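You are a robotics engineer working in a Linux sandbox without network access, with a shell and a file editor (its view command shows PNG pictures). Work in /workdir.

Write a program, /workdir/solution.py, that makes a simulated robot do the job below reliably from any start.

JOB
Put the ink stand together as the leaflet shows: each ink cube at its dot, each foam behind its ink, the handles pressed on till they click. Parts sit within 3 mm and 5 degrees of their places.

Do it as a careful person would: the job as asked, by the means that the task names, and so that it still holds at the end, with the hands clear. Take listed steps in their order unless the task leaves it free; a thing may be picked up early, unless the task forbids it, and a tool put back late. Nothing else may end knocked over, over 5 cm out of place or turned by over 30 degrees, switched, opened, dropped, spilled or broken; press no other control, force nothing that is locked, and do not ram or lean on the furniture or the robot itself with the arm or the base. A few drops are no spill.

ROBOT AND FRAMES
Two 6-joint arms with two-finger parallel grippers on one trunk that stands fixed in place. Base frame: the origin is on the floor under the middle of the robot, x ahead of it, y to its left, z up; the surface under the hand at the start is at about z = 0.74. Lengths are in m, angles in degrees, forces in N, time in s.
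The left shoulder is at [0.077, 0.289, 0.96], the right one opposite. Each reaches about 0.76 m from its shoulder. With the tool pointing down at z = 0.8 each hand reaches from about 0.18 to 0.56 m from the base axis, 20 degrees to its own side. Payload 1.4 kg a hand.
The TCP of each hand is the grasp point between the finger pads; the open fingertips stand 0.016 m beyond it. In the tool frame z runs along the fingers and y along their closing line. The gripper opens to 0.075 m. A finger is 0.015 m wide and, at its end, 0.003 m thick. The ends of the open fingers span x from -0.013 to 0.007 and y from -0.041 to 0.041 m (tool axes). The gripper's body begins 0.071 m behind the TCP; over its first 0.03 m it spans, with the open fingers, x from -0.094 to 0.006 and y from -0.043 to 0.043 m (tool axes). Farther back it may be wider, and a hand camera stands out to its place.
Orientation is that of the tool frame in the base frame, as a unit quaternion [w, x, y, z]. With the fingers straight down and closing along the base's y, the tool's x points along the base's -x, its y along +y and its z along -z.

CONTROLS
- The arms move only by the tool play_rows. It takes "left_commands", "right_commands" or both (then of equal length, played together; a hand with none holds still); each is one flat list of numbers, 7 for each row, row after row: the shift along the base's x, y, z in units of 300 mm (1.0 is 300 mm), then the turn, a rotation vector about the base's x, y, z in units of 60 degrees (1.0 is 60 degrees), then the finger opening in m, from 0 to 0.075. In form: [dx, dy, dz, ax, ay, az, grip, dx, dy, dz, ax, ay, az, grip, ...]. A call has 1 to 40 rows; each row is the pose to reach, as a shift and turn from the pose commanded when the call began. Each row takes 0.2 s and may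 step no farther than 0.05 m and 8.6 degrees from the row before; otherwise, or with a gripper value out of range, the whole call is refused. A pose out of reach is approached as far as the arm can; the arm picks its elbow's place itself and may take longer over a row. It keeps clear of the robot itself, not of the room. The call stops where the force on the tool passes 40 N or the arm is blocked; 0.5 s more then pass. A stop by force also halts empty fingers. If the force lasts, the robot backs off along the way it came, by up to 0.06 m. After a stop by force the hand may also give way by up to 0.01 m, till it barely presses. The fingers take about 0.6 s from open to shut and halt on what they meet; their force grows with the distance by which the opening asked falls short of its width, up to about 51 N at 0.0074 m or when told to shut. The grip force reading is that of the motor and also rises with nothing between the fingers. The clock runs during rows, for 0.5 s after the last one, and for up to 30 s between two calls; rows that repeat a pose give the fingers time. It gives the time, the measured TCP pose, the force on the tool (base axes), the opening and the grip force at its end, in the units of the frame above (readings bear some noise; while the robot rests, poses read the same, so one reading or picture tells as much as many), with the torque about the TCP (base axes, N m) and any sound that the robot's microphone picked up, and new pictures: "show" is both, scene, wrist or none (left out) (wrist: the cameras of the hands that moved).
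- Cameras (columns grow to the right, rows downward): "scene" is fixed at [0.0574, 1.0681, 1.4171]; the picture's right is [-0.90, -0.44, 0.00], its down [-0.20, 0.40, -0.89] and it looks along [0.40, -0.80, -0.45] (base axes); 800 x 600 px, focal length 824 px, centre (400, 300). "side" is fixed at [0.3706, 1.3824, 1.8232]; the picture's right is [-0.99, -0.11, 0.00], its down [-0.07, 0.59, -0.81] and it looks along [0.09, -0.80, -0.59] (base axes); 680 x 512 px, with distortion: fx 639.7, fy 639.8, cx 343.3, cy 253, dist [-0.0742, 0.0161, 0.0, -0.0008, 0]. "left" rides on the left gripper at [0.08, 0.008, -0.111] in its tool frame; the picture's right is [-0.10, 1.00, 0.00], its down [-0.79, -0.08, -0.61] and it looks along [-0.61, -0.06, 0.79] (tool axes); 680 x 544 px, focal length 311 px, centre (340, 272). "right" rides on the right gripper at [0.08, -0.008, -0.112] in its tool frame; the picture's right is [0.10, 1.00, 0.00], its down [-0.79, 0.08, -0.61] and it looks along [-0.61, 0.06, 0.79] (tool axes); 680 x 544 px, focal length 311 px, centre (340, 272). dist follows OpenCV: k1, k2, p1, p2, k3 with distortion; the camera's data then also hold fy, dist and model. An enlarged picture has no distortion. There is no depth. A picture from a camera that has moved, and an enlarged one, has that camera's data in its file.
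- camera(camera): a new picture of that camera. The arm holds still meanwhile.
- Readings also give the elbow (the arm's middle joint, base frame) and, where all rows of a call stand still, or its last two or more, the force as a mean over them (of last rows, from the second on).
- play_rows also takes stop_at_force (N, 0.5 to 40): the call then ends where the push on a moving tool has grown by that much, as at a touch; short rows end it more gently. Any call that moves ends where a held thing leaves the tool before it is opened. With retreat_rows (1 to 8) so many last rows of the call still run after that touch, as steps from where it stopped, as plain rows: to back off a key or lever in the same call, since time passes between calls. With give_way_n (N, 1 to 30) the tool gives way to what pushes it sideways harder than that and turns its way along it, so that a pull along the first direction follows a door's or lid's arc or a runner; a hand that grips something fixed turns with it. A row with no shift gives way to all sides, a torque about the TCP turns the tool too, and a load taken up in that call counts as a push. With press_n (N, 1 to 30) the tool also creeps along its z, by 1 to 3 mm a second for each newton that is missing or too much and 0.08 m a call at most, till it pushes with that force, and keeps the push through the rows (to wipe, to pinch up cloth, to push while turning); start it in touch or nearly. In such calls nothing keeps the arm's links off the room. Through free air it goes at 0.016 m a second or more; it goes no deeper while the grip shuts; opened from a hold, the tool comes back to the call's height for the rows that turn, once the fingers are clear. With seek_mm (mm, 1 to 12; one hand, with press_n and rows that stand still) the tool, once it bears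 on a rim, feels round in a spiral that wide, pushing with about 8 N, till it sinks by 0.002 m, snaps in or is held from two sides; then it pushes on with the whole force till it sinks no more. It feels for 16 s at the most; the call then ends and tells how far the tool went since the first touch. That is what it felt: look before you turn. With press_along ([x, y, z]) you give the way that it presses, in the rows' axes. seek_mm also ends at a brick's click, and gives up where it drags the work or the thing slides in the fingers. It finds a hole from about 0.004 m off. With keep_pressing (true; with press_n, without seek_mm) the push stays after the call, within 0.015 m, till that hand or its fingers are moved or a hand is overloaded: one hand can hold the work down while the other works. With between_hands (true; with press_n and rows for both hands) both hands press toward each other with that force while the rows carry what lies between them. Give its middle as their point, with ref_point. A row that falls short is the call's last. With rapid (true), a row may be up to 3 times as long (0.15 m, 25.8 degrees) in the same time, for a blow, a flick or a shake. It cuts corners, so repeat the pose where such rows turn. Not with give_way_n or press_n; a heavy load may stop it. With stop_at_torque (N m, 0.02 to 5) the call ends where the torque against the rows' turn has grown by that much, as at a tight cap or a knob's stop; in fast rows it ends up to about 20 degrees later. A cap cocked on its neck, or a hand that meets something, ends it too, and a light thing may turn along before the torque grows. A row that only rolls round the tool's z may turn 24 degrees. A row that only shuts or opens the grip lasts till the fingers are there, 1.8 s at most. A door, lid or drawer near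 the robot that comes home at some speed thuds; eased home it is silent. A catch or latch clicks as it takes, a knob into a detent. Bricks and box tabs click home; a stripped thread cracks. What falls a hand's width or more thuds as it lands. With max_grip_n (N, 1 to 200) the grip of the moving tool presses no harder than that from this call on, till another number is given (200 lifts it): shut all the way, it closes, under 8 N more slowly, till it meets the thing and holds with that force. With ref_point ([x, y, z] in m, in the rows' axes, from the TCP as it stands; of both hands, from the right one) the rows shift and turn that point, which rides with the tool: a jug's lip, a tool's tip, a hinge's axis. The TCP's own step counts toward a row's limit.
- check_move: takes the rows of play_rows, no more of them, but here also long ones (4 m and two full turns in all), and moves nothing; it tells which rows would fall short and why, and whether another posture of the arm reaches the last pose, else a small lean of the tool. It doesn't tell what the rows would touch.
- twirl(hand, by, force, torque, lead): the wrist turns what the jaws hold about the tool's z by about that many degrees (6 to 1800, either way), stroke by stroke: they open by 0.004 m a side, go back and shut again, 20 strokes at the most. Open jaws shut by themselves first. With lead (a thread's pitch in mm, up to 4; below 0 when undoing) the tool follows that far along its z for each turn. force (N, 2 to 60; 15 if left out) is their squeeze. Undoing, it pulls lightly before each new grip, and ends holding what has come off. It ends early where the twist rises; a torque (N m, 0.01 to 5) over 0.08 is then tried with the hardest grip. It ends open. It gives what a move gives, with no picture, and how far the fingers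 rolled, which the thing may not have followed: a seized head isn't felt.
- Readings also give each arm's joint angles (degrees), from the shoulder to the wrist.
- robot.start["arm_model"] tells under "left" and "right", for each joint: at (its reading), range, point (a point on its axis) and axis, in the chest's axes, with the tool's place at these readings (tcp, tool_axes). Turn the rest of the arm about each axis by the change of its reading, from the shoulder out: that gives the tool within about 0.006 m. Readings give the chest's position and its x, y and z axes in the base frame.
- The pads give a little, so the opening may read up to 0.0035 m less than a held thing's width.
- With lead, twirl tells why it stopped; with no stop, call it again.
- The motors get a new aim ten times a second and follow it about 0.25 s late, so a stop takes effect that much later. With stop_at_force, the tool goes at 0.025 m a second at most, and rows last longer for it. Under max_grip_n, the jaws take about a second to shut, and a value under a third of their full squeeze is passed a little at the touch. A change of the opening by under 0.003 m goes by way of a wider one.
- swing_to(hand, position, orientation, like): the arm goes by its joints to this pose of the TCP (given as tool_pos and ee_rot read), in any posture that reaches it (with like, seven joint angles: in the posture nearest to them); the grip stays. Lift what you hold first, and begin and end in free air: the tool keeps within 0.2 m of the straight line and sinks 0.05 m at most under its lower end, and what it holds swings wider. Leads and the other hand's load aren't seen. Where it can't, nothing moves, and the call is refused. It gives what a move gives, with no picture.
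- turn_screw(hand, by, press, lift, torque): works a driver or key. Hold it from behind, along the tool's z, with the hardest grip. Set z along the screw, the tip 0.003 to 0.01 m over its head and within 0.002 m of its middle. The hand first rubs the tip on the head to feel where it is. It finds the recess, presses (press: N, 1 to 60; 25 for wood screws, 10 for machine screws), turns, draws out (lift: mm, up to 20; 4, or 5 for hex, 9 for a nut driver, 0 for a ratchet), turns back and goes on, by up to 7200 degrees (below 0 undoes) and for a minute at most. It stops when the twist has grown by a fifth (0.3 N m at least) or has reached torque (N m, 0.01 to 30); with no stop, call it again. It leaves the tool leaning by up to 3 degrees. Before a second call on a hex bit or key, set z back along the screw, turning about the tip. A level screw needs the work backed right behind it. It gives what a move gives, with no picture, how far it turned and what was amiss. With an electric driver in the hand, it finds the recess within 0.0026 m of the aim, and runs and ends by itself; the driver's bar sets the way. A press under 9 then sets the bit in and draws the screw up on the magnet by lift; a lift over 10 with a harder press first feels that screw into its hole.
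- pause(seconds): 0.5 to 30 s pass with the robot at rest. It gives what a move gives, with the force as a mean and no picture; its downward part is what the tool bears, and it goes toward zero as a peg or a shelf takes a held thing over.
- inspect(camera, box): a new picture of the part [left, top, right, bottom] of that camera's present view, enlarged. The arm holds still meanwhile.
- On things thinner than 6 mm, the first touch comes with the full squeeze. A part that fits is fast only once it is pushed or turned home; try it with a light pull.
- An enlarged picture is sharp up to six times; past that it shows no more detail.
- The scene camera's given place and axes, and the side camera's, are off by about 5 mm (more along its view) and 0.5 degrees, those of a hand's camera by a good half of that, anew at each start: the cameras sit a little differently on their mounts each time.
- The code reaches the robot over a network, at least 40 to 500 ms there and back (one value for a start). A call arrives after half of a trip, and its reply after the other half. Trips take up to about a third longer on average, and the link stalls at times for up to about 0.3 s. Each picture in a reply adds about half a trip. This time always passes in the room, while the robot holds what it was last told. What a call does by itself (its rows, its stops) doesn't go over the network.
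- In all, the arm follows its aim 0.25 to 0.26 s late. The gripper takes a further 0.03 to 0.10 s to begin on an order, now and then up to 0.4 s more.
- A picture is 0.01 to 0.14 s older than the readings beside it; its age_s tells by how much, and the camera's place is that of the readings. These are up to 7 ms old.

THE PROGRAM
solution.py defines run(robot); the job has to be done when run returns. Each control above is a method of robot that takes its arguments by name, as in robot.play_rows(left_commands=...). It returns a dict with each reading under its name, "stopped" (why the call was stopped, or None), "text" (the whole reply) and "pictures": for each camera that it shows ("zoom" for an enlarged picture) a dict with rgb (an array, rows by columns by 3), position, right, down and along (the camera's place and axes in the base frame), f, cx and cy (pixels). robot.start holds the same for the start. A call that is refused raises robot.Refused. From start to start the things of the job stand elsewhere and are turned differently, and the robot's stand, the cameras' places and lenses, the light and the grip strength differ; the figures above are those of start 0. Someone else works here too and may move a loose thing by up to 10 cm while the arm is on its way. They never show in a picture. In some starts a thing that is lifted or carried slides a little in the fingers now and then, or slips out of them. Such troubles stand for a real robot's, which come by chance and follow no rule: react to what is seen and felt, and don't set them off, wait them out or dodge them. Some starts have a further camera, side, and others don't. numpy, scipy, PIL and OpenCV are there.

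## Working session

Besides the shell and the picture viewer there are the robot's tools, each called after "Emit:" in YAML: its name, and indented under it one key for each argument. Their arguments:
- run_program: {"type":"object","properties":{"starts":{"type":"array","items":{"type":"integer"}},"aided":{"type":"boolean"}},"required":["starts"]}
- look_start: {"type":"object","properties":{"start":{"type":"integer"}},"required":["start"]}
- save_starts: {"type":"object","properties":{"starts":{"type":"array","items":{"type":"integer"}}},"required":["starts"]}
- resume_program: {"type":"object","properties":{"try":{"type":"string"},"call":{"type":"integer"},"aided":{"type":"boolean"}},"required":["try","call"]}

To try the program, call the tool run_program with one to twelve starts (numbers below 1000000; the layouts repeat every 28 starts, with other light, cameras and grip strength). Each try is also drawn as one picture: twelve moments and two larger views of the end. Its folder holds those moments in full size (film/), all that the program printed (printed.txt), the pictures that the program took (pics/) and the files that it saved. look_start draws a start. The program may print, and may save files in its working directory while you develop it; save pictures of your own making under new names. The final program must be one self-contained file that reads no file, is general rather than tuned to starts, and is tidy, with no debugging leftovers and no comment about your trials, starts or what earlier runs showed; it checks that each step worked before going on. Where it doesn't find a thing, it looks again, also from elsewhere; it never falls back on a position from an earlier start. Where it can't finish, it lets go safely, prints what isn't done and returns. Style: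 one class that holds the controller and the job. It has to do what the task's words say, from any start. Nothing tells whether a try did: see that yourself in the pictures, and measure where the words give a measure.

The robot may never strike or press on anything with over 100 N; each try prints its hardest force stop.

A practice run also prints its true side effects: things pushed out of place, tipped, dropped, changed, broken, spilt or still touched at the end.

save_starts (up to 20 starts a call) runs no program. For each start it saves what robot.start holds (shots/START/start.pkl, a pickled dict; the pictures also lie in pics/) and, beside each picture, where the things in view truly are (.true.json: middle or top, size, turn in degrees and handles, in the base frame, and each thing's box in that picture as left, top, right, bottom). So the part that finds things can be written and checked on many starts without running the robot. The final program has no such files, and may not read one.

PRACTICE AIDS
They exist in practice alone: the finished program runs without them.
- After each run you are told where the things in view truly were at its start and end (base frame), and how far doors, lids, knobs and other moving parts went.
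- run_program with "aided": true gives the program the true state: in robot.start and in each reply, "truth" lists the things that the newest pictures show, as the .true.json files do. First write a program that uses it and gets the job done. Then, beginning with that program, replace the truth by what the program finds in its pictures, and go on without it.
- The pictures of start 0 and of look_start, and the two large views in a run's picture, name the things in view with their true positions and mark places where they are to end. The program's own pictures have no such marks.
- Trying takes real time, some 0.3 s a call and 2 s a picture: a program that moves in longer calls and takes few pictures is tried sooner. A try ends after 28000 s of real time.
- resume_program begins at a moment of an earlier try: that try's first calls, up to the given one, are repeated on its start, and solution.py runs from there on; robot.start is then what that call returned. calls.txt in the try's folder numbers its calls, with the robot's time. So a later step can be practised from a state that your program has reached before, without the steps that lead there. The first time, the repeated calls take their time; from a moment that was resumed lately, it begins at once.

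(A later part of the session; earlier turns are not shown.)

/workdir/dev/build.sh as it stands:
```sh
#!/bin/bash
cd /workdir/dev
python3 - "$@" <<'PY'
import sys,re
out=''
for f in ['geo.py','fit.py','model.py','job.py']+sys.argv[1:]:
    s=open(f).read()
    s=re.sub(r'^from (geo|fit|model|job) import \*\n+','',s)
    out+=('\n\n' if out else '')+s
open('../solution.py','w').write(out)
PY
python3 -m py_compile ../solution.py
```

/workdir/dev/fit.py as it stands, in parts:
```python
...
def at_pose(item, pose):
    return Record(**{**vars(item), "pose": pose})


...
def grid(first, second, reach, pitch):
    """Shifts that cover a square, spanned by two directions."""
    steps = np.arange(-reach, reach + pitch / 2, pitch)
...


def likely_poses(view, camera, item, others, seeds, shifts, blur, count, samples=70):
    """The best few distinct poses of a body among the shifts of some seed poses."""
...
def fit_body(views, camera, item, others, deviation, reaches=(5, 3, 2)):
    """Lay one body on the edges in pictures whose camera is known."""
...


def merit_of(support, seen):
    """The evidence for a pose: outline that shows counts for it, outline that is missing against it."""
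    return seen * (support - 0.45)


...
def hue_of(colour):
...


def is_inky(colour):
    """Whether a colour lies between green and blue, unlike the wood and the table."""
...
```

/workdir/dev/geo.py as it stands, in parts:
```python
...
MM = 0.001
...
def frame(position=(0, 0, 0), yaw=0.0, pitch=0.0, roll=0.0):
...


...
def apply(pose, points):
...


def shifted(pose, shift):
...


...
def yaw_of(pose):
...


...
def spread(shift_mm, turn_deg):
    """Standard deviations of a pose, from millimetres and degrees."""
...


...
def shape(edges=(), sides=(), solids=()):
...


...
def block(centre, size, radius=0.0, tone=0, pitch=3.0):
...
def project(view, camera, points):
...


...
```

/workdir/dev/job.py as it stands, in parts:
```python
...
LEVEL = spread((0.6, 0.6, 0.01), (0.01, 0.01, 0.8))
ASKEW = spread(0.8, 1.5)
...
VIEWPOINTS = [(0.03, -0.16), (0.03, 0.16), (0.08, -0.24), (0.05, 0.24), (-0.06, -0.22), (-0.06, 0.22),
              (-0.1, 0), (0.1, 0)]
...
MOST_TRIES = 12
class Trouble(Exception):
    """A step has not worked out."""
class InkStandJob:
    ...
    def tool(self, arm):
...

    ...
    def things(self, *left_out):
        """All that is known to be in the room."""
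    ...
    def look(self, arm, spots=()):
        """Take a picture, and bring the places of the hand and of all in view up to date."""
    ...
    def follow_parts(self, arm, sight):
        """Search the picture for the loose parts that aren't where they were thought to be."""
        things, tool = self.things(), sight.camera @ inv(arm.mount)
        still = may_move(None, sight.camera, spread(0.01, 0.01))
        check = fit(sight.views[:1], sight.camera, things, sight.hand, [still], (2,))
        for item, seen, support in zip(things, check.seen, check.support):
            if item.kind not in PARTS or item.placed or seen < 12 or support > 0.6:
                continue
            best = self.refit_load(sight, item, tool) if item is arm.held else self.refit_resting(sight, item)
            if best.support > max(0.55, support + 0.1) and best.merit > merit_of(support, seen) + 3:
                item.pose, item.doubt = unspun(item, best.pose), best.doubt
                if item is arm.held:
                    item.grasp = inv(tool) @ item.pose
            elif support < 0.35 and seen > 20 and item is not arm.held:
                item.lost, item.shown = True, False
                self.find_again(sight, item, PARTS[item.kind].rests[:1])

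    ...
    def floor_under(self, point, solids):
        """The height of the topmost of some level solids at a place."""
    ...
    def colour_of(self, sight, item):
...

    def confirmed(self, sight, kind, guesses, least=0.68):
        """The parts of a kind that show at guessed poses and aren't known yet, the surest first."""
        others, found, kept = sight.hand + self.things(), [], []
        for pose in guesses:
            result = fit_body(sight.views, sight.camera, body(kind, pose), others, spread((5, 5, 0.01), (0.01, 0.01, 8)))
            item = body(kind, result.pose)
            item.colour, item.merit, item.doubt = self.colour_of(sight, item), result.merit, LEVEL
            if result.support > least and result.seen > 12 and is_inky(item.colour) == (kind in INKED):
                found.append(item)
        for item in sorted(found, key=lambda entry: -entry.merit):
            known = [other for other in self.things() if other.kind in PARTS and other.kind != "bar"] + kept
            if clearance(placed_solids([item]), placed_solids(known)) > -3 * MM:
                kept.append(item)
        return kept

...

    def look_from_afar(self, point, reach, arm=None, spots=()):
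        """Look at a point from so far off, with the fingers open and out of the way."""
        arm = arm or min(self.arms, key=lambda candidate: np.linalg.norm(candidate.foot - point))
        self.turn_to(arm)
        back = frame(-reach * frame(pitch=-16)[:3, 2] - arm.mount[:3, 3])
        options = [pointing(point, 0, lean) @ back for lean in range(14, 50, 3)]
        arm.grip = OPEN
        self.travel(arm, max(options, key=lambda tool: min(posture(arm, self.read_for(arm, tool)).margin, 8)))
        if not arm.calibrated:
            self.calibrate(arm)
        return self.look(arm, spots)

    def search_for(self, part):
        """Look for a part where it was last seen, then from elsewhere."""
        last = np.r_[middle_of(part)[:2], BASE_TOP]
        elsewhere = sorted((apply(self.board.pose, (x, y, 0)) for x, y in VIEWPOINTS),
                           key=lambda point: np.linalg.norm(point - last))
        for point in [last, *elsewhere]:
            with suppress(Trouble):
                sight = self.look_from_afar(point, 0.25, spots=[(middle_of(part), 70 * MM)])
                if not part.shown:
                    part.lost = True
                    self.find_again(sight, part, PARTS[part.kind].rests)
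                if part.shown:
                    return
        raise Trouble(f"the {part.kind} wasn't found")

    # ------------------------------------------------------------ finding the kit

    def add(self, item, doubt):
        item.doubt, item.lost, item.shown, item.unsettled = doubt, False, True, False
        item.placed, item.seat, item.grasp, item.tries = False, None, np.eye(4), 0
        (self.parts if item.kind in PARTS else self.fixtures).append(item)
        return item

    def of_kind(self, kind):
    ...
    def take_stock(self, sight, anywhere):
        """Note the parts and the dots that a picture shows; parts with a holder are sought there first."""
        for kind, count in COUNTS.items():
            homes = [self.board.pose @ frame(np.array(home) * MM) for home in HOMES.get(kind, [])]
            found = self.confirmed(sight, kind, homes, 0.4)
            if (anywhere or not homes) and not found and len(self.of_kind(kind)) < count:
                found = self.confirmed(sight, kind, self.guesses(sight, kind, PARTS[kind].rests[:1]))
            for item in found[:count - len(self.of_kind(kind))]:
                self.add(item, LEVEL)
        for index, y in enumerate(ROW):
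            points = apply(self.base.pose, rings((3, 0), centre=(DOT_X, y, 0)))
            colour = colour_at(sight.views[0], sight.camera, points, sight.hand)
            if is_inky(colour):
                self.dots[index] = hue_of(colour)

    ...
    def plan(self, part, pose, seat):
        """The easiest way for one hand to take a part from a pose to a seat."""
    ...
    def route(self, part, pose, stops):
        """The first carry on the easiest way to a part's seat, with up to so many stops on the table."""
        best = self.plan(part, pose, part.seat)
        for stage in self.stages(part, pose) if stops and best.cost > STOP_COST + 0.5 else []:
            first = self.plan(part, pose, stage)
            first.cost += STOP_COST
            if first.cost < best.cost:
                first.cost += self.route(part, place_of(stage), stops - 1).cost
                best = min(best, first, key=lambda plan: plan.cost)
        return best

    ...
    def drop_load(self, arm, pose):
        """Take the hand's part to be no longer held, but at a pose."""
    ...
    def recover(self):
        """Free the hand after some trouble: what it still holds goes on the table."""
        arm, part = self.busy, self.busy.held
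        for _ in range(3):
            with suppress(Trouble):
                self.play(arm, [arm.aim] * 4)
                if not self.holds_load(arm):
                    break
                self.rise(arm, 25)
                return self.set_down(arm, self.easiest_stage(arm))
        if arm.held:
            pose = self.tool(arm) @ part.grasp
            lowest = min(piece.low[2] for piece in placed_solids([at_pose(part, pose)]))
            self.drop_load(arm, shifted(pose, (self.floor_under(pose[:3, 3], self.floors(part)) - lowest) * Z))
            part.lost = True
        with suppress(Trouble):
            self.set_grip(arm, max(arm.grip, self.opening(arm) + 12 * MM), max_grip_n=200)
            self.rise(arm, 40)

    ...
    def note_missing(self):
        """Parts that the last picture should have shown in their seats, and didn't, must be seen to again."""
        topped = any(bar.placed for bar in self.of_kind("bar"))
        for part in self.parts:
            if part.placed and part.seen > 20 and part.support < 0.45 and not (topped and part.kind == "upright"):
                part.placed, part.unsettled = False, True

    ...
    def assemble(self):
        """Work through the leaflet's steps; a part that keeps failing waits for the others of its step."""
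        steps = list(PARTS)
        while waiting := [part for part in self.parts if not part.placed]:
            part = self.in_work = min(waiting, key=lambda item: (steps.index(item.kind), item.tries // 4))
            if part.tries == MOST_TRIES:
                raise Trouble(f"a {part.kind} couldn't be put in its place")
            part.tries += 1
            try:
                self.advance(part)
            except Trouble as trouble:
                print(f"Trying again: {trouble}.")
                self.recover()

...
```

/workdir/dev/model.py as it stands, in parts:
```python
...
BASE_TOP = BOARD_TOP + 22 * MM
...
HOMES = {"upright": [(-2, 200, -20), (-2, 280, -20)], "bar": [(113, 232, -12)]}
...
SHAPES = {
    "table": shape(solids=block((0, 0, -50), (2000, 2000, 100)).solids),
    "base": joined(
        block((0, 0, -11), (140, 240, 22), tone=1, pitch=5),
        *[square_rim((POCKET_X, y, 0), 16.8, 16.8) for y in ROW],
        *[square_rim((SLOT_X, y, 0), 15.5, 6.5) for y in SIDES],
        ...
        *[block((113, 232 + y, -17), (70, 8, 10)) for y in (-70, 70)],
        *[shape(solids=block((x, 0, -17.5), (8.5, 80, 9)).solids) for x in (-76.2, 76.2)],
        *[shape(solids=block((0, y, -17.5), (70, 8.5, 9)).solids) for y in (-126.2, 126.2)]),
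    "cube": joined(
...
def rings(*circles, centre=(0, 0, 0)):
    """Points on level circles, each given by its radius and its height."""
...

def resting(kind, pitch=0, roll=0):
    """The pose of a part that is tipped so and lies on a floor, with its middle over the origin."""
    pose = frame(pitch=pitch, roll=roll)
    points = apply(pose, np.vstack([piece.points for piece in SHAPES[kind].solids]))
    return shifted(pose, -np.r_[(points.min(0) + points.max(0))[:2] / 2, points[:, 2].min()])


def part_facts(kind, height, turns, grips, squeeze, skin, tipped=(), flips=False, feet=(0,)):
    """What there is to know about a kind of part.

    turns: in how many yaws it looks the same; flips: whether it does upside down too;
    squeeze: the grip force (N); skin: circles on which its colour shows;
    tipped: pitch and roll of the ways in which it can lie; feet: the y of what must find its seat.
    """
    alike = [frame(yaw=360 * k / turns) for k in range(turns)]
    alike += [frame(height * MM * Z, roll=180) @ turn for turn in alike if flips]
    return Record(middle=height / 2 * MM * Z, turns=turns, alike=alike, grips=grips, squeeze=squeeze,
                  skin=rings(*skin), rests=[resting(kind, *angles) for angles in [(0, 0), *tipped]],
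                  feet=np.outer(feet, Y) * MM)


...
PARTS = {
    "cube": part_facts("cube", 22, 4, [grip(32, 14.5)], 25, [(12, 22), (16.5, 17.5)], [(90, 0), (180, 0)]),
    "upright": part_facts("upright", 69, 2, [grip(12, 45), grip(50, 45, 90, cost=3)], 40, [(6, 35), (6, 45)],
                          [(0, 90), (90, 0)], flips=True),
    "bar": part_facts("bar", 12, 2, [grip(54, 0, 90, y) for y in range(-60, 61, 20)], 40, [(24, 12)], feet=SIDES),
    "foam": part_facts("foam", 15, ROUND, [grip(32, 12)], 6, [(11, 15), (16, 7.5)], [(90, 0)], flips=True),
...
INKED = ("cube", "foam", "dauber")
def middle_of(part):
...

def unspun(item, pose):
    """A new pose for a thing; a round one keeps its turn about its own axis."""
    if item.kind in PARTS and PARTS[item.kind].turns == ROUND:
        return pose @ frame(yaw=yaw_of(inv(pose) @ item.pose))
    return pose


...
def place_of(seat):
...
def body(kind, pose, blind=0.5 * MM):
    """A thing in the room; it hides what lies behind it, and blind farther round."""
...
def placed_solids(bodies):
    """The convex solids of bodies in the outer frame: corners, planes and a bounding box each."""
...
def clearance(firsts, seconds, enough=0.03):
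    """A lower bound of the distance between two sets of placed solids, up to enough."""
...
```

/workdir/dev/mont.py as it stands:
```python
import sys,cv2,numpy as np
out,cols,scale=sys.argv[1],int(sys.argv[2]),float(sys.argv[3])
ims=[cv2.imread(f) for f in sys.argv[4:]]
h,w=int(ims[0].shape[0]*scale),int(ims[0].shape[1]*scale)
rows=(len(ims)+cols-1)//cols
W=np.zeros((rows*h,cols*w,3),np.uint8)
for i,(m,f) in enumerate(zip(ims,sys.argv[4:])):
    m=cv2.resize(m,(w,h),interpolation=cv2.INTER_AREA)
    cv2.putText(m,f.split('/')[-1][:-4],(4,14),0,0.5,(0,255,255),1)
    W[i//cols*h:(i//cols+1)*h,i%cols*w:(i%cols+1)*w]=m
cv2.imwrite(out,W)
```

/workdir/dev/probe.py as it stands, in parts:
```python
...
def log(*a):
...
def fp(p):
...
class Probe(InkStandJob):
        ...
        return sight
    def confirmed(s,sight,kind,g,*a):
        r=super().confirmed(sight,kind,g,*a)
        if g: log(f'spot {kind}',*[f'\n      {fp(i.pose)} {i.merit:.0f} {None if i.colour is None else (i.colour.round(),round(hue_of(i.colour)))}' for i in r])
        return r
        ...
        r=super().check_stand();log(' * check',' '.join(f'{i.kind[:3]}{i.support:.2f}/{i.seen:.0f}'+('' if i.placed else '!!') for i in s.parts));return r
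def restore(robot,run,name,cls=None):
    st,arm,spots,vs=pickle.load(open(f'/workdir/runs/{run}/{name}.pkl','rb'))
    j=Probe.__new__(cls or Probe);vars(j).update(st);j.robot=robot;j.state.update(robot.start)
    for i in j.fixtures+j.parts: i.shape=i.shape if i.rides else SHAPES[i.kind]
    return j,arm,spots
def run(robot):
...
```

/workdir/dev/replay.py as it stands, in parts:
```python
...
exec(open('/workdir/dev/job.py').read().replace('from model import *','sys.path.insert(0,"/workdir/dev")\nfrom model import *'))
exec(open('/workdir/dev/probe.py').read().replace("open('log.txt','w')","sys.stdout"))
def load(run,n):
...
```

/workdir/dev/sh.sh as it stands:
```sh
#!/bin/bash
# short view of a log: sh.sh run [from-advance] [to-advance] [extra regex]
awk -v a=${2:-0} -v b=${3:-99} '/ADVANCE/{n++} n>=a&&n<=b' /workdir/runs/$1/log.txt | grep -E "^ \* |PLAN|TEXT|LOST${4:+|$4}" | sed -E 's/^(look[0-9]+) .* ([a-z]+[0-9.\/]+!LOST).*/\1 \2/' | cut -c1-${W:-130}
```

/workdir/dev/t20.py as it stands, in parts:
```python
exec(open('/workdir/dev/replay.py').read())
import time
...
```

```bash
cd /workdir/runs; ../dev/sh.sh 019_start3 | cut -c1-110; echo; W=200 ../dev/sh.sh 019_start4 7 8 "play|look|spot|^      |ADV" | head -40
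```

```text
PLAN cube right cost 0.05 yaw -1 lean 5 -> yaw -0 lean 5 w 32  (474.7 -136.3 749.0 | -0.6 0.0 -0.0)
 * slid [1.0 0.4 1.3 | -0.2 -1.0 0.1] True 
 * end cube placed [0.9 0.6 0.0 | -0.0 -0.0 -0.0] 0.83 cpu=3
PLAN cube right cost 0.58 yaw -14 lean 15 -> yaw -0 lean 15 w 32  (486.1 -273.4 749.0 | -13.6 0.0 0.0)
 * slid [1.0 0.7 3.2 | 0.1 -1.1 0.1] True 
 * end cube placed [0.1 0.9 0.0 | 0.0 0.0 -0.0] 0.83 cpu=3
PLAN cube right cost 1.50 yaw -0 lean 30 -> yaw -0 lean 30 w 32  (473.2 -204.2 749.0 | -0.5 0.0 -0.0)
 * BIG moved upright [-4.3 -1.7 -0.0 | -0.0 -0.0 -1.2] (493.0 317.3 751.0 | -1.1 -0.0 -0.0) look20
 * slid [1.6 1.1 2.6 | 0.3 -0.8 0.1] True 
 * end cube placed [0.1 1.0 0.0 | 0.0 0.0 0.0] 0.84 cpu=4
PLAN upright left cost 1.54 yaw 0 lean 30 -> yaw -0 lean 30 w 12  (493.6 238.2 751.0 | 0.3 -0.0 -0.0)
 * slid [1.7 -2.1 13.6 | -0.3 -1.1 -0.1] False 
 * slid [-0.2 -0.5 11.9 | -0.4 0.2 -0.2] False 
 * slid [3.3 -0.6 13.4 | -0.3 -0.8 -0.3] False 
 * slid [-1.4 -0.2 1.4 | -0.1 -0.0 -0.2] True 
 * end upright placed [0.0 -0.5 0.0 | 0.0 0.0 -0.6] 0.87 cpu=6
PLAN upright left cost 0.04 yaw 0 lean 5 -> yaw -0 lean 5 w 12  (494.8 318.6 751.0 | 0.1 -0.0 0.0)
 * slid [-0.2 0.3 1.2 | 0.2 -0.3 -0.2] True 
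 * end upright placed [0.2 -0.1 0.0 | 0.0 -0.0 -0.6] 0.91 cpu=3
PLAN bar left cost 2.56 yaw -90 lean 5 -> yaw -90 lean 5 w 54  (612.1 270.0 759.0 | -0.3 -0.0 -0.0)
 * slid [-0.4 0.2 0.2 | -0.1 -0.0 -0.2] True 
 * end bar placed [-0.1 0.4 -0.0 | 0.0 0.0 -0.1] 0.66 cpu=5
PLAN foam right cost 2.71 yaw -0 lean 40 -> yaw 30 lean 40 w 32  (538.7 -273.0 749.0 | -30.3 -0.0 0.0)
 * slid [-0.0 1.2 1.0 | 0.0 -0.2 0.0] True 0.974
 * end foam placed [1.3 0.9 0.0 | 0.0 0.0 -0.1] 0.81 cpu=5
PLAN foam right cost 1.75 yaw -0 lean 30 -> yaw 30 lean 30 w 32  (539.4 -136.7 749.0 | -30.3 0.0 0.0)
 * slid [0.3 0.5 1.5 | -0.1 0.0 0.0] True 0.963
 * end foam placed [-0.1 0.2 0.0 | -0.0 -0.0 -0.0] 0.89 cpu=5
PLAN foam right cost 1.09 yaw -0 lean 25 -> yaw -0 lean 25 w 32  (540.4 -205.4 749.0 | -0.3 0.0 0.0)
 * slid [0.2 0.1 1.3 | 0.1 0.1 -0.1] True 0.965
 * end foam placed [0.4 -1.3 0.0 | -0.0 -0.0 0.0] 0.91 cpu=4
PLAN handle right cost 2.80 yaw 15 lean 40 -> yaw 45 lean 40 w 20  (595.8 -123.5 749.0 | -30.3 0.0 0.0)
   TEXT 337 heard: snap
 * pressed dauber [0.7 -1.1 0.6 | -0.2 0.2 -0.2] True
 * end dauber placed [1.7 -0.0 0.0 | 0.0 0.0 0.1] 0.80 cpu=4
PLAN handle right cost 1.98 yaw -0 lean 35 -> yaw 15 lean 35 w 20  (605.4 -205.9 749.0 | -15.3 0.0 -0.0)
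   TEXT 368 heard: snap
 * pressed dauber [0.1 0.7 0.8 | 0.3 -0.4 0.3] True
 * end dauber placed [1.1 1.1 0.0 | 0.0 -0.0 -0.0] 0.80 cpu=3
PLAN handle right cost 1.10 yaw -0 lean 25 -> yaw 30 lean 25 w 20  (604.9 -273.3 749.0 | -30.3 0.0 -0.0)
   TEXT 401 heard: snap
 * pressed dauber [-0.4 -0.9 0.5 | -0.5 0.4 -0.2] True
 * end dauber placed [0.5 -0.4 0.0 | 0.0 -0.0 -0.1] 0.78 cpu=4
 * check cub0.79/42 cub1.00/48 cub0.82/40 upr0.87/16 upr0.71/15 bar0.52/191 dau0.82/35 dau0.80/45 dau0.77/29

ADVANCE bar try 1 call 162 look 38
PLAN bar left cost 4.18 yaw -90 lean 10 -> yaw -90 lean 10 w 54  (604.5 263.1 759.0 | -0.4 -0.0 0.0)
  play#163 t=220.0 l n=26 read 607.5 303.5 810.7 lag [0.2 0.2 4.1 | 0.0 -0.3 -0.2] op 72.2 F [-0.8, -0.1, 0.3] 
look39 #165 l cpu=0.7 surprise [4.0 0.9 2.1 | 0.5 -0.7 0.1] boa1.00/23 sto0.95/185 bar0.86/304
  play#166 t=222.4 l n=3 read 604.0 302.5 793.9 lag [0.5 0.3 3.5 | 0.2 -0.5 -0.1] op 72.2 F [-0.9, -0.5, 0.8] 
  play#167 t=223.4 l n=2 read 604.3 302.6 783.6 lag [0.7 0.4 3.9 | 0.1 -0.5 -0.0] op 72.2 F [0.3, 0.3, 0.3] 
look40 #168 l cpu=0.2 surprise [0.1 0.3 -0.2 | -0.0 -0.1 -0.0] boa1.00/20 sto0.93/151 bar0.80/147
  play#169 t=225.5 l n=5 read 603.7 302.6 773.1 lag [0.3 0.8 2.3 | 0.0 -0.2 -0.0] op 72.2 F [-5.5, -0.2, -0.2] 
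  play#170 t=227.1 l n=1 read 604.7 302.1 772.6 lag [1.3 0.3 1.8 | 0.1 -0.5 -0.1] op 54.5 F [-1.0, 0.2, 1.1] {'max_grip_n': 40}
  play#171 t=228.2 l n=2 read 604.7 302.1 772.6 lag [1.3 0.3 1.8 | 0.1 -0.5 -0.1] op 54.5 F [0.7, -0.1, 0.5] 
  play#172 t=229.8 l n=5 read 601.1 302.4 790.8 lag [-3.3 1.0 -7.6 | 0.0 1.1 -0.0] op 54.5 F [4.4, -0.6, -1.8] 
look41 #174 l cpu=0.4 surprise [-0.3 -0.1 -1.0 | 0.0 0.1 -0.0] boa1.00/24 bas1.00/9 sto0.96/150 bar0.88/234
     held bar [-0.3 -0.4 0.4 | -0.0 -0.1 0.3] (601.4 262.8 775.9 | -0.7 1.3 -0.0) look41
   TEXT 175 stopped in row 10 (left hand): the held thing left the tool; the commanded pose is now the measured one
 * TROUBLE the left arm was stopped: stopped in row 10 (left hand): the held thing left the tool; the commanded pose is now the measured one
  play#175 t=233.2 l n=19 read 596.7 248.9 874.6 lag [0.0 0.0 0.0 | 0.0 0.0 0.0] op 13.5 F [9.6, -0.5, 0.7] 
 * end bar NOT PLACED [76.2 230.9 -40.0 | -0.0 1.3 -0.1] 0.88 cpu=3
  play#176 t=234.6 l n=4 read 595.9 252.6 874.7 lag [-0.8 3.7 0.1 | 0.5 0.3 0.4] op 0.0 F [-0.5, 0.8, -0.7] 
  play#177 t=235.7 l n=1 read 596.2 252.3 874.3 lag [-0.5 3.4 -0.3 | 0.7 0.1 0.3] op 12.0 F [1.5, -0.8, 1.2] {'max_grip_n': 200}
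  play#178 t=237.5 l n=6 read 596.1 255.4 912.4 lag [0.0 3.0 -1.8 | 0.7 0.2 0.2] op 12.0 F [0.0, 0.8, -1.5] 
ADVANCE bar try 2 call 178 look 41
  play#179 t=243.0 l n=22 read 559.5 226.4 893.9 lag [-0.6 3.9 -0.6 | 0.0 1.1 -0.2] op 75.0 F [0.1, -0.4, -0.4] 
look42 bar0.88/234!LOST
spot bar
  play#182 t=252.3 l n=7 read 499.6 201.5 897.7 lag [0.9 3.4 -0.1 | 0.2 0.8 -0.2] op 75.0 F [1.8, 0.3, 0.8] 
look43 bar0.88/234!LOST
spot bar
  play#185 t=262.0 l n=7 read 516.4 280.3 900.7 lag [-1.5 2.8 2.9 | 0.4 0.6 0.2] op 75.0 F [-1.2, -1.0, -0.4] 
look44 bar0.88/234!LOST
spot bar
  play#188 t=271.8 l n=9 read 409.3 260.6 896.6 lag [0.2 3.4 0.7 | 0.1 1.0 0.0] op 75.0 F [1.8, -0.1, 0.4] 
look45 bar0.88/234!LOST
spot bar
  play#191 t=284.1 l n=15 read 536.0 40.8 890.9 lag [-0.6 3.4 3.7 | -0.2 0.9 0.3] op 75.0 F [-2.4, 1.9, 0.2] 
look46 bar0.88/234!LOST
spot bar
  play#194 t=293.8 l n=11 read 368.4 40.6 897.5 lag [0.2 3.8 0.0 | 0.3 0.7 0.3] op 75.0 F [1.7, -0.7, 0.0] 
look47 bar0.88/234!LOST
spot bar
  play#197 t=307.6 l n=20 read 270.5 329.9 950.7 lag [0.4 3.3 1.9 | 0.4 0.4 0.5] op 75.0 F [1.4, -0.8, 0.4] 
```

```bash
cd /workdir/dev
python3 - <<'EOF'
s=open('job.py').read()
def rep(a,b):
    global s
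    assert s.count(a)==1,(s.count(a),a)
    s=s.replace(a,b)
a=s.index('    def confirmed(self');b=s.index('    def look_from_afar(')
s=s[:a]+'''    def confirmed(self, sight, kind, guesses, doubt=LEVEL, least=0.68):
        """The parts of a kind that show at guessed poses and aren't known yet, the surest first."""
        others, found, kept = sight.hand + self.things(), [], []
        freedom = (spread((5, 5, 0.01), (0.01, 0.01, 8)),) if doubt is LEVEL else (spread(8, 12), (8, 5, 4, 3, 2))
        for pose in guesses:
            result = fit_body(sight.views, sight.camera, body(kind, pose), others, *freedom)
            item = body(kind, result.pose)
            item.colour, item.merit, item.doubt = self.colour_of(sight, item), result.merit, doubt
            if result.support > least and result.seen > 12 and is_inky(item.colour) == (kind in INKED):
                found.append(item)
        for item in sorted(found, key=lambda entry: -entry.merit):
            known = [other for other in self.things() if other.kind in PARTS and other.kind != "bar"] + kept
            if clearance(placed_solids([item]), placed_solids(known)) > -3 * MM:
                kept.append(item)
        return kept

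    def guesses(self, sight, kind, ways, centre, radius):
        """The likeliest poses in a picture for a part that lies in one of some ways, near a place."""
        view, floors, found = sight.views[0], self.floors(), []
        cells = np.r_[centre[:2], BASE_TOP] + grid(X, Y, radius, 0.05)
        pixels = project(view, sight.camera, cells)
        near = np.linalg.norm(cells - sight.camera[:3, 3], axis=1) < 0.45
        cells = cells[near & np.all((pixels > -20) & (pixels < np.array(view.rgb.shape[1::-1]) + 20), 1)]
        for way in ways:
            period = 360 // PARTS[kind].turns if abs(way[2, 2]) > 0.999 else 360
            yaws = yaw_of(self.board.pose) + np.arange(0, period, 5 if kind == "bar" else 15)
            seeds = [frame((x, y, self.floor_under((x, y), floors)), yaw) @ way
                     for x, y, _ in cells if 0.2 < x < 0.78 for yaw in yaws]
            found += likely_poses(view, sight.camera, body(kind, way), sight.hand, seeds,
                                  grid(X, Y, 26 * MM, 2 * MM), 3, 18 if len(ways) < 4 else 4)
        return found

    def landings(self, sight, kind, guesses):
        """Guessed poses, moved along the line of sight on to each floor that could bear them."""
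        floors, landed = [*placed_solids([self.table]), *self.floors()], []
        for pose, height in itertools.product(guesses, {round(piece.high[2], 4) for piece in floors}):
            item = body(kind, pose)
            way = middle_of(item) - sight.camera[:3, 3]
            pose = shifted(pose, way * (height - lowest_of(item)) / min(way[2], -0.01))
            sunk, lifted = (clearance(placed_solids([body(kind, shifted(pose, lift * MM * Z))]), floors)
                            for lift in (-1, 0))
            if -4 * MM < lifted < 0.1 * MM and sunk < 0:
                landed.append(pose)
        return landed

    def lying_level(self, sight, kind, ways, known=()):
        guesses = self.guesses(sight, kind, ways, self.board.pose[:3, 3], 0.5)
        return self.confirmed(sight, kind, [*known, *self.landings(sight, kind, [*known, *guesses])])

    def lying_askew(self, sight, kind, centre):
        roll = 0.35 if kind == "bar" else 1
        tips = [{}] + [{axis: angle * share} for axis, share in (("pitch", 1), ("roll", roll)) for angle in (-36, -18, 18, 36)]
        ways = [resting(kind, frame(**tip) @ rest) for rest in PARTS[kind].rests for tip in tips]
        return self.confirmed(sight, kind, self.guesses(sight, kind, ways, centre, 0.05), ASKEW, 0.72)

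    def find_again(self, part, found):
        """Take the first of some finds that has its colour to be a lost part."""
        for item in found:
            if part.kind not in INKED or abs(hue_of(item.colour) - hue_of(part.colour)) < 22:
                part.pose, part.doubt, part.lost, part.shown = item.pose, item.doubt, False, True
                return

'''+s[b:]
rep("self.find_again(sight, item, PARTS[item.kind].rests[:1])","self.find_again(item, self.lying_level(sight, item.kind, PARTS[item.kind].rests[:1], [item.pose]))")
a=s.index('    def search_for(');b=s.index('    # ------------------------------------------------------------ finding the kit')
s=s[:a]+'''    def search_for(self, part):
        """Look for a part where it was last seen, then from elsewhere."""
        last = np.r_[middle_of(part)[:2], BASE_TOP]
        elsewhere = sorted((apply(self.board.pose, (x, y, 0)) for x, y in VIEWPOINTS),
                           key=lambda point: np.linalg.norm(point - last))
        seats = [place_of(other.seat) for other in self.of_kind(part.kind) if other.seat]
        for number, point in enumerate([last, *elsewhere]):
            with suppress(Trouble):
                sight = self.look_from_afar(point, 0.25, spots=[(last, 70 * MM)])
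                part.lost = not part.shown
                if part.lost:
                    self.find_again(part, self.lying_level(sight, part.kind, PARTS[part.kind].rests, [part.pose, *seats]))
                if part.lost and number < 3:
                    self.find_again(part, self.lying_askew(sight, part.kind, last))
                if not part.lost:
                    return
        part.tries += 3
        raise Trouble(f"the {part.kind} wasn't found")

'''+s[b:]
rep("found = self.confirmed(sight, kind, homes, 0.4)","found = self.confirmed(sight, kind, homes, least=0.4)")
rep("found = self.confirmed(sight, kind, self.guesses(sight, kind, PARTS[kind].rests[:1]))","found = self.lying_level(sight, kind, PARTS[kind].rests[:1])")
rep("if part.tries == MOST_TRIES","if part.tries >= MOST_TRIES")
rep('''            pose = self.tool(arm) @ part.grasp
            lowest = min(piece.low[2] for piece in placed_solids([at_pose(part, pose)]))
            self.drop_load(arm, shifted(pose, (self.floor_under(pose[:3, 3], self.floors(part)) - lowest) * Z))
            part.lost = True
''','''            self.drop_load(arm, self.tool(arm) @ part.grasp)
            part.pose[2, 3] += self.floor_under(middle_of(part), self.floors(part)) - lowest_of(part)
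            part.lost = True
''')
rep('''        topped = any(bar.placed for bar in self.of_kind("bar"))
        for part in self.parts:
            if part.placed and part.seen > 20 and part.support < 0.45 and not (topped and part.kind == "upright"):
''','''        topped = any(part.placed and part.shown and part.kind in ("bar", "foam", "dauber") for part in self.parts)
        for part in self.parts:
            if part.placed and part.seen > 20 and part.support < 0.4 and not (topped and part.kind in HOMES):
''')
rep('''        best = self.plan(part, pose, part.seat)
''','''        unsure = pose is part.pose and part.doubt is ASKEW
        best = Record(cost=np.inf) if unsure else self.plan(part, pose, part.seat)
''')
rep('''        """The first carry on the easiest way to a part's seat, with up to so many stops on the table."""
''','''        """The first carry on the easiest way to a part's seat, with up to so many stops on the table.

        A part that lies askew can't be gripped exactly enough to go straight to its seat.
        """
''')
open('job.py','w').write(s)
m=open('model.py').read()
a=m.index('def resting(');b=m.index('def part_facts(')
m=m[:a]+'''def resting(kind, turn):
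    """The pose of a part that is turned so and lies on a floor, with its middle over the origin."""
    points = apply(turn, np.vstack([piece.points for piece in SHAPES[kind].solids]))
    return shifted(turn, -np.r_[(points.min(0) + points.max(0))[:2] / 2, points[:, 2].min()])


'''+m[b:]
m=m.replace('''    return Record(middle=height / 2 * MM * Z, turns=turns, alike=alike, grips=grips, squeeze=squeeze,
                  skin=rings(*skin), rests=[resting(kind, *angles) for angles in [(0, 0), *tipped]],
                  feet=np.outer(feet, Y) * MM)
''','''    rests = [resting(kind, frame(pitch=pitch, roll=roll)) for pitch, roll in [(0, 0), *tipped]]
    return Record(middle=height / 2 * MM * Z, turns=turns, alike=alike, grips=grips, squeeze=squeeze,
                  skin=rings(*skin), rests=rests, feet=np.outer(feet, Y) * MM)
''')
m=m.replace('''def unspun(''','''def lowest_of(part):
    return min(piece.low[2] for piece in placed_solids([part]))


def unspun(''')
open('model.py','w').write(m)
p=open('probe.py').read()
p=p.replace("def confirmed(s,sight,kind,g,*a):\n        r=super().confirmed(sight,kind,g,*a)\n        if g: log(f'spot {kind}',","def confirmed(s,sight,kind,g,*a,**k):\n        r=super().confirmed(sight,kind,g,*a,**k)\n        if g: log(f'spot {kind} n={len(g)}','ASKEW' if a and a[0] is ASKEW else '',")
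p=p.replace("""    for i in j.fixtures+j.parts: i.shape=i.shape if i.rides else SHAPES[i.kind]
""","""    fix(j)
""").replace("def restore(","""def fix(j):
    for i in j.fixtures+j.parts:
        i.shape=i.shape if i.rides else SHAPES[i.kind]
        for d in (LEVEL,ASKEW):
            if i.doubt is not None and np.array_equal(i.doubt,d): i.doubt=d
def restore(""")
open('probe.py','w').write(p)
r=open('replay.py').read()
r=r.replace("    for i in j.fixtures+j.parts: i.shape=i.shape if i.rides else SHAPES[i.kind]\n","    fix(j)\n")
open('replay.py','w').write(r)
EOF
./build.sh probe.py
cat > t21.py <<'EOF'
exec(open('/workdir/dev/replay.py').read())
import time
for n in (41,42,43,45):
    j,arm,spots=load('019_start4',n);j.truth=None
    s=j.look(arm,spots);p=j.in_work
    t=time.process_time();j.lying_level(s,'bar',PARTS['bar'].rests,[p.pose]);print(time.process_time()-t)
    if n<43: t=time.process_time();j.lying_askew(s,'bar',middle_of(p));print(time.process_time()-t)
EOF
python3 t21.py | cut -c1-170
```

```text
look41 #174 l cpu=0.4 surprise [-0.3 -0.1 -1.0 | 0.0 0.1 -0.0] boa1.00/24 bas1.00/9 sto0.96/150 bar0.88/234
     held bar [-0.3 -0.4 0.4 | -0.0 -0.1 0.3] (601.4 262.8 775.9 | -0.7 1.3 -0.0) look41
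spot bar n=25  
      (601.4 262.8 775.9 | -0.7 1.3 -0.0) 42 None
5.622641515
spot bar n=36 ASKEW
19.730046514
look42 #181 l cpu=1.0 surprise [-0.3 0.7 0.4 | 0.0 -0.0 0.1] boa0.92/59 bas0.88/66 sto0.43/212 upr0.85/68 bar0.88/234!LOST
spot bar n=27 
10.252049008999997
spot bar n=36 ASKEW 
      (611.5 281.0 758.9 | -178.5 -0.0 -0.1) 184 (array([98., 69., 48.], dtype=float32), 25)
27.465563625
look43 #184 l cpu=0.3 surprise [0.4 0.1 -0.4 | -0.1 0.0 0.1] boa0.93/67 bas0.91/182 sto0.66/290 cub0.95/8 cub0.99/49 cub1.00/49 upr0.84/20 upr0.80/48 bar0.88/234!LOST han
spot bar n=36 
12.678351047000007
look45 #190 l cpu=0.3 surprise [0.0 0.6 0.0 | -0.0 0.1 0.1] boa0.96/103 bas0.82/155 sto0.68/237 cub1.00/26 cub1.00/34 cub1.00/33 upr0.76/29 upr0.87/12 bar0.88/234!LOST ha
spot bar n=44  
      (612.7 280.9 758.0 | 1.4 -0.0 -0.0) 142 (array([106.,  75.,  51.], dtype=float32), 26)
12.771062744000005
```

```bash
cd /workdir/dev
cat > t21.py <<'EOF'
exec(open('/workdir/dev/replay.py').read())
import time
for n in (41,42):
    j,arm,spots=load('019_start4',n+1);j.truth=None
    s=j.look(arm,spots);p=j.in_work
    g=j.guesses(s,'bar',PARTS['bar'].rests,j.board.pose[:3,3],.5)
    print([fp(x) for x in g[:4]])
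    for x in j.landings(s,'bar',g[:4]):
        print(fp(x),*[(fp(r.pose),round(r.support,2)) for r in (fit_body(s.views,s.camera,body('bar',x),s.hand+j.things(),spread((5,5,.01),(.01,.01,8)),re) for re in ((5,3,2),(8,5,4,3,2)))])
EOF
python3 t21.py | cut -c1-220; python3 mont.py /workdir/pics/m.png 2 0.8 ../runs/019_start4/L042_0.jpg ../runs/019_start4/L043_0.jpg
```

```text
look42 #181 l cpu=1.0 surprise [-0.3 0.7 0.4 | 0.0 -0.0 0.1] boa0.92/59 bas0.88/66 sto0.43/212 upr0.85/68 bar0.88/234!LOST
['(670.2 513.9 740.0 | 59.6 0.0 0.0)', '(672.2 507.9 740.0 | 64.6 0.0 0.0)', '(616.2 289.9 749.0 | -0.4 0.0 0.0)', '(664.2 509.9 740.0 | 69.6 0.0 0.0)']
(670.2 513.9 740.0 | 59.6 0.0 0.0) ('(670.0 514.2 740.0 | 61.3 0.0 0.0)', np.float64(0.55)) ('(670.1 514.2 740.0 | 61.3 0.0 0.0)', np.float64(0.55))
(672.2 507.9 740.0 | 64.6 0.0 0.0) ('(675.8 511.1 740.0 | 61.3 0.0 0.0)', np.float64(0.54)) ('(676.1 511.1 740.0 | 61.2 0.0 0.0)', np.float64(0.52))
(608.7 286.6 759.0 | -0.4 0.0 0.0) ('(608.8 285.6 759.0 | -0.2 -0.0 0.0)', np.float64(0.24)) ('(611.0 281.0 759.0 | 1.0 -0.0 0.0)', np.float64(0.56))
(609.5 286.9 758.0 | -0.4 0.0 0.0) ('(609.4 286.2 758.0 | -0.2 -0.0 0.0)', np.float64(0.23)) ('(610.2 281.3 758.0 | 0.1 0.0 0.0)', np.float64(0.34))
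(664.2 509.9 740.0 | 69.6 0.0 0.0) ('(665.7 512.1 740.0 | 68.1 0.0 0.0)', np.float64(0.3)) ('(667.3 515.6 740.0 | 61.4 0.0 0.0)', np.float64(0.52))
look43 #184 l cpu=0.3 surprise [0.4 0.1 -0.4 | -0.1 0.0 0.1] boa0.93/67 bas0.91/182 sto0.66/290 cub0.95/8 cub0.99/49 cub1.00/49 upr0.84/20 upr0.80/48 bar0.88/234!LOST han0.98/14
['(618.2 279.9 749.0 | -0.4 0.0 0.0)', '(616.2 289.9 749.0 | -0.4 0.0 0.0)', '(766.2 369.9 740.0 | 134.6 0.0 0.0)', '(758.2 77.9 740.0 | -0.4 0.0 0.0)']
(608.8 276.2 759.0 | -0.4 0.0 0.0) ('(608.2 278.1 759.0 | -0.6 -0.0 -0.0)', np.float64(0.33)) ('(611.4 281.1 759.0 | 1.4 0.0 -0.0)', np.float64(0.82))
(609.7 276.5 758.0 | -0.4 0.0 0.0) ('(609.1 278.1 758.0 | -0.6 -0.0 0.0)', np.float64(0.31)) ('(612.4 281.0 758.0 | 1.5 -0.0 -0.0)', np.float64(0.76))
(606.9 285.7 759.0 | -0.4 0.0 0.0) ('(608.0 284.9 759.0 | -0.7 -0.0 -0.0)', np.float64(0.27)) ('(608.3 280.9 759.0 | -0.5 -0.0 0.0)', np.float64(0.44))
(607.8 286.2 758.0 | -0.4 0.0 0.0) ('(608.7 285.6 758.0 | -0.8 -0.0 0.0)', np.float64(0.26)) ('(609.1 281.0 758.0 | -0.5 -0.0 0.0)', np.float64(0.41))
(752.6 363.3 749.0 | 134.6 0.0 0.0) ('(752.7 362.9 749.0 | 136.6 -0.0 0.0)', np.float64(0.02)) ('(752.7 362.8 749.0 | 136.8 -0.0 0.0)', np.float64(0.02))
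(758.2 77.9 740.0 | -0.4 0.0 0.0) ('(757.1 78.5 740.0 | -0.1 -0.0 0.0)', np.float64(0.38)) ('(757.2 79.8 740.0 | -0.0 -0.0 0.0)', np.float64(0.36))
(744.9 82.2 749.0 | -0.4 0.0 0.0) ('(744.8 81.3 749.0 | -0.3 0.0 -0.0)', np.float64(0.41)) ('(744.8 81.2 749.0 | -0.3 0.0 -0.0)', np.float64(0.41))
```

View /workdir/pics/m.png

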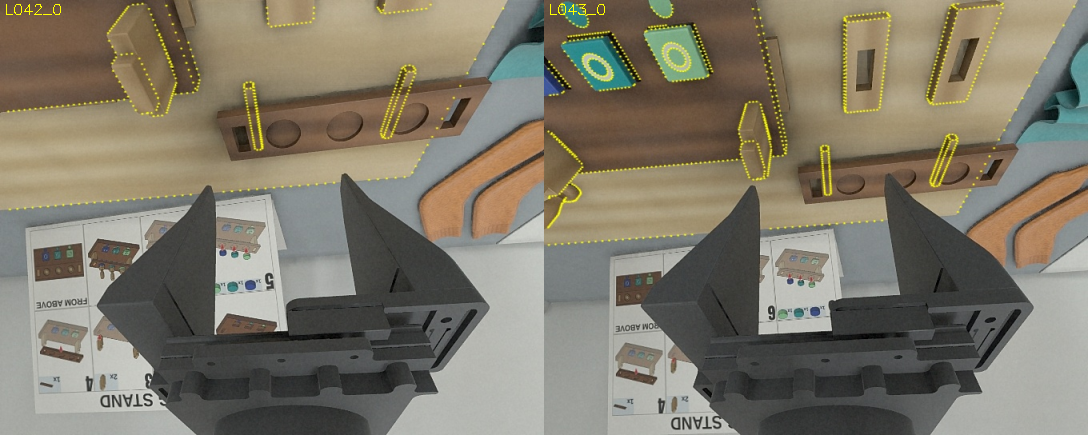

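```bash
cd /workdir/dev
python3 - <<'EOF'
f=open('fit.py').read()
f=f.replace('''def merit_of(''','''def pull_in(views, camera, item, others, deviation):
    """Lay a body on the edges from a rough guess, again and again as long as it fits better."""
    best = fit_body(views, camera, item, others, deviation)
    while best.support > 0.15:
        again = fit_body(views, camera, at_pose(item, best.pose), others, deviation, (8, 5, 3, 2))
        if again.merit < best.merit + 2:
            break
        best = again
    return best


def merit_of(''')
open('fit.py','w').write(f)
s=open('job.py').read()
def rep(a,b):
    global s
    assert s.count(a)==1,(s.count(a),a)
    s=s.replace(a,b)
rep("freedom = (spread((5, 5, 0.01), (0.01, 0.01, 8)),) if doubt is LEVEL else (spread(8, 12), (8, 5, 4, 3, 2))","freedom = spread((5, 5, 0.01), (0.01, 0.01, 8)) if doubt is LEVEL else spread(8, 12)")
rep("result = fit_body(sight.views, sight.camera, body(kind, pose), others, *freedom)","result = pull_in(sight.views, sight.camera, body(kind, pose), others, freedom)")
rep('''            sunk, lifted = (clearance(placed_solids([body(kind, shifted(pose, lift * MM * Z))]), floors)
                            for lift in (-1, 0))
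            if -4 * MM < lifted < 0.1 * MM and sunk < 0:
''','''            if -4 * MM < clearance(placed_solids([body(kind, pose)]), floors) < 0.1 * MM:
''')
open('job.py','w').write(s)
EOF
cat > t21.py <<'EOF'
exec(open('/workdir/dev/replay.py').read())
import time
for n in (42,43,45):
    j,arm,spots=load('019_start4',n);j.truth=None
    s=j.look(arm,spots);p=j.in_work
    t=time.process_time();j.lying_level(s,'bar',PARTS['bar'].rests,[p.pose]);print(time.process_time()-t)
for run in ('019_start3','019_start4'):
    j,arm,spots=load(run,1);j.truth=None
    s=j.look(arm,spots);t=time.process_time();j.take_stock(s,False);print(time.process_time()-t)
EOF
python3 t21.py | cut -c1-150
```

```text
look42 #181 l cpu=0.8 surprise [-0.3 0.7 0.4 | 0.0 -0.0 0.1] boa0.92/59 bas0.88/66 sto0.43/212 upr0.85/68 bar0.88/234!LOST
spot bar n=27  
      (611.4 281.1 759.0 | 1.4 0.0 0.0) 185 (array([98., 69., 48.], dtype=float32), 25)
10.439639925
look43 #184 l cpu=0.3 surprise [0.4 0.1 -0.4 | -0.1 0.0 0.1] boa0.93/67 bas0.91/182 sto0.66/290 cub0.95/8 cub0.99/49 cub1.00/49 upr0.84/20 upr0.80/48 
spot bar n=36 
13.142060848
look45 #190 l cpu=0.3 surprise [0.0 0.6 0.0 | -0.0 0.1 0.1] boa0.96/103 bas0.82/155 sto0.68/237 cub1.00/26 cub1.00/34 cub1.00/33 upr0.76/29 upr0.87/12
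spot bar n=44  
      (612.7 280.9 758.0 | 1.4 -0.0 -0.0) 142 (array([106.,  75.,  51.], dtype=float32), 26)
14.567445597999999
look1 #10 l cpu=3.1 surprise [0.7 -4.5 -2.2 | 0.6 5.9 2.3] boa0.86/120 bas0.91/378 sto0.68/142 bar0.80/341 foa0.78/17 han0.86/26 han0.93/17
spot bar n=1  
      (612.0 270.1 759.0 | -0.3 -0.0 -0.0) 121 None
spot upright n=2  
      (496.5 238.8 751.0 | -0.4 -0.0 0.0) 14 (array([76., 57., 35.], dtype=float32), 33) 
      (497.3 319.0 751.0 | 0.2 0.0 0.0) 11 (array([84., 60., 32.], dtype=float32), 32)
0.1364543850000004
look1 #10 l cpu=3.1 surprise [3.0 -15.1 2.2 | 1.4 -1.2 -0.8] boa0.97/96 bas0.91/336 sto0.76/161 bar0.90/369 foa0.85/17 han0.92/25 han0.87/19
spot bar n=1  
      (604.8 263.1 759.0 | -0.5 -0.0 -0.0) 114 None
spot upright n=2  
      (490.2 312.1 751.0 | -0.2 0.0 0.0) 15 (array([85., 62., 34.], dtype=float32), 33) 
      (489.5 232.2 751.0 | -0.6 0.0 0.0) 12 (array([79., 61., 39.], dtype=float32), 33)
0.14372927200000163
```

```bash
cd /workdir/dev
python3 - <<'EOF'
f=open('fit.py').read()
f=f.replace('''    best = fit_body(views, camera, item, others, deviation)
    while best.support > 0.15:
        again = fit_body(views, camera, at_pose(item, best.pose), others, deviation, (8, 5, 3, 2))
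        if again.merit < best.merit + 2:
            break
        best = again
    return best
''','''    best, wide = fit_body(views, camera, item, others, deviation), item.pose
    while best.support > 0.15:
        again = fit_body(views, camera, at_pose(item, wide), others, deviation, (8, 5, 3, 2))
        if again.merit < best.merit + 2:
            break
        best, wide = again, again.pose
    return best
''')
open('fit.py','w').write(f)
m=open('model.py').read()
m=m.replace("block((x, 0, -17.5), (8.5, 80, 9))","block((x, 0, -17), (8.5, 80, 10))").replace("block((0, y, -17.5), (70, 8.5, 9))","block((0, y, -17), (70, 8.5, 10))")
open('model.py','w').write(m)
EOF
sed -i "s/for run in .*/for run in ():/" t21.py; python3 t21.py | cut -c1-150 | grep -v ^look; ./build.sh probe.py
```

```text
spot bar n=22  
      (611.4 281.1 759.0 | 1.4 0.0 0.0) 184 (array([98., 69., 48.], dtype=float32), 25)
9.223690587
spot bar n=27  
      (611.4 281.1 759.0 | 1.4 0.0 -0.0) 137 (array([101.,  71.,  49.], dtype=float32), 25)
9.731969363
spot bar n=26  
      (611.3 281.2 759.0 | 1.4 -0.0 -0.0) 129 (array([106.,  75.,  51.], dtype=float32), 26)
9.98439613
```

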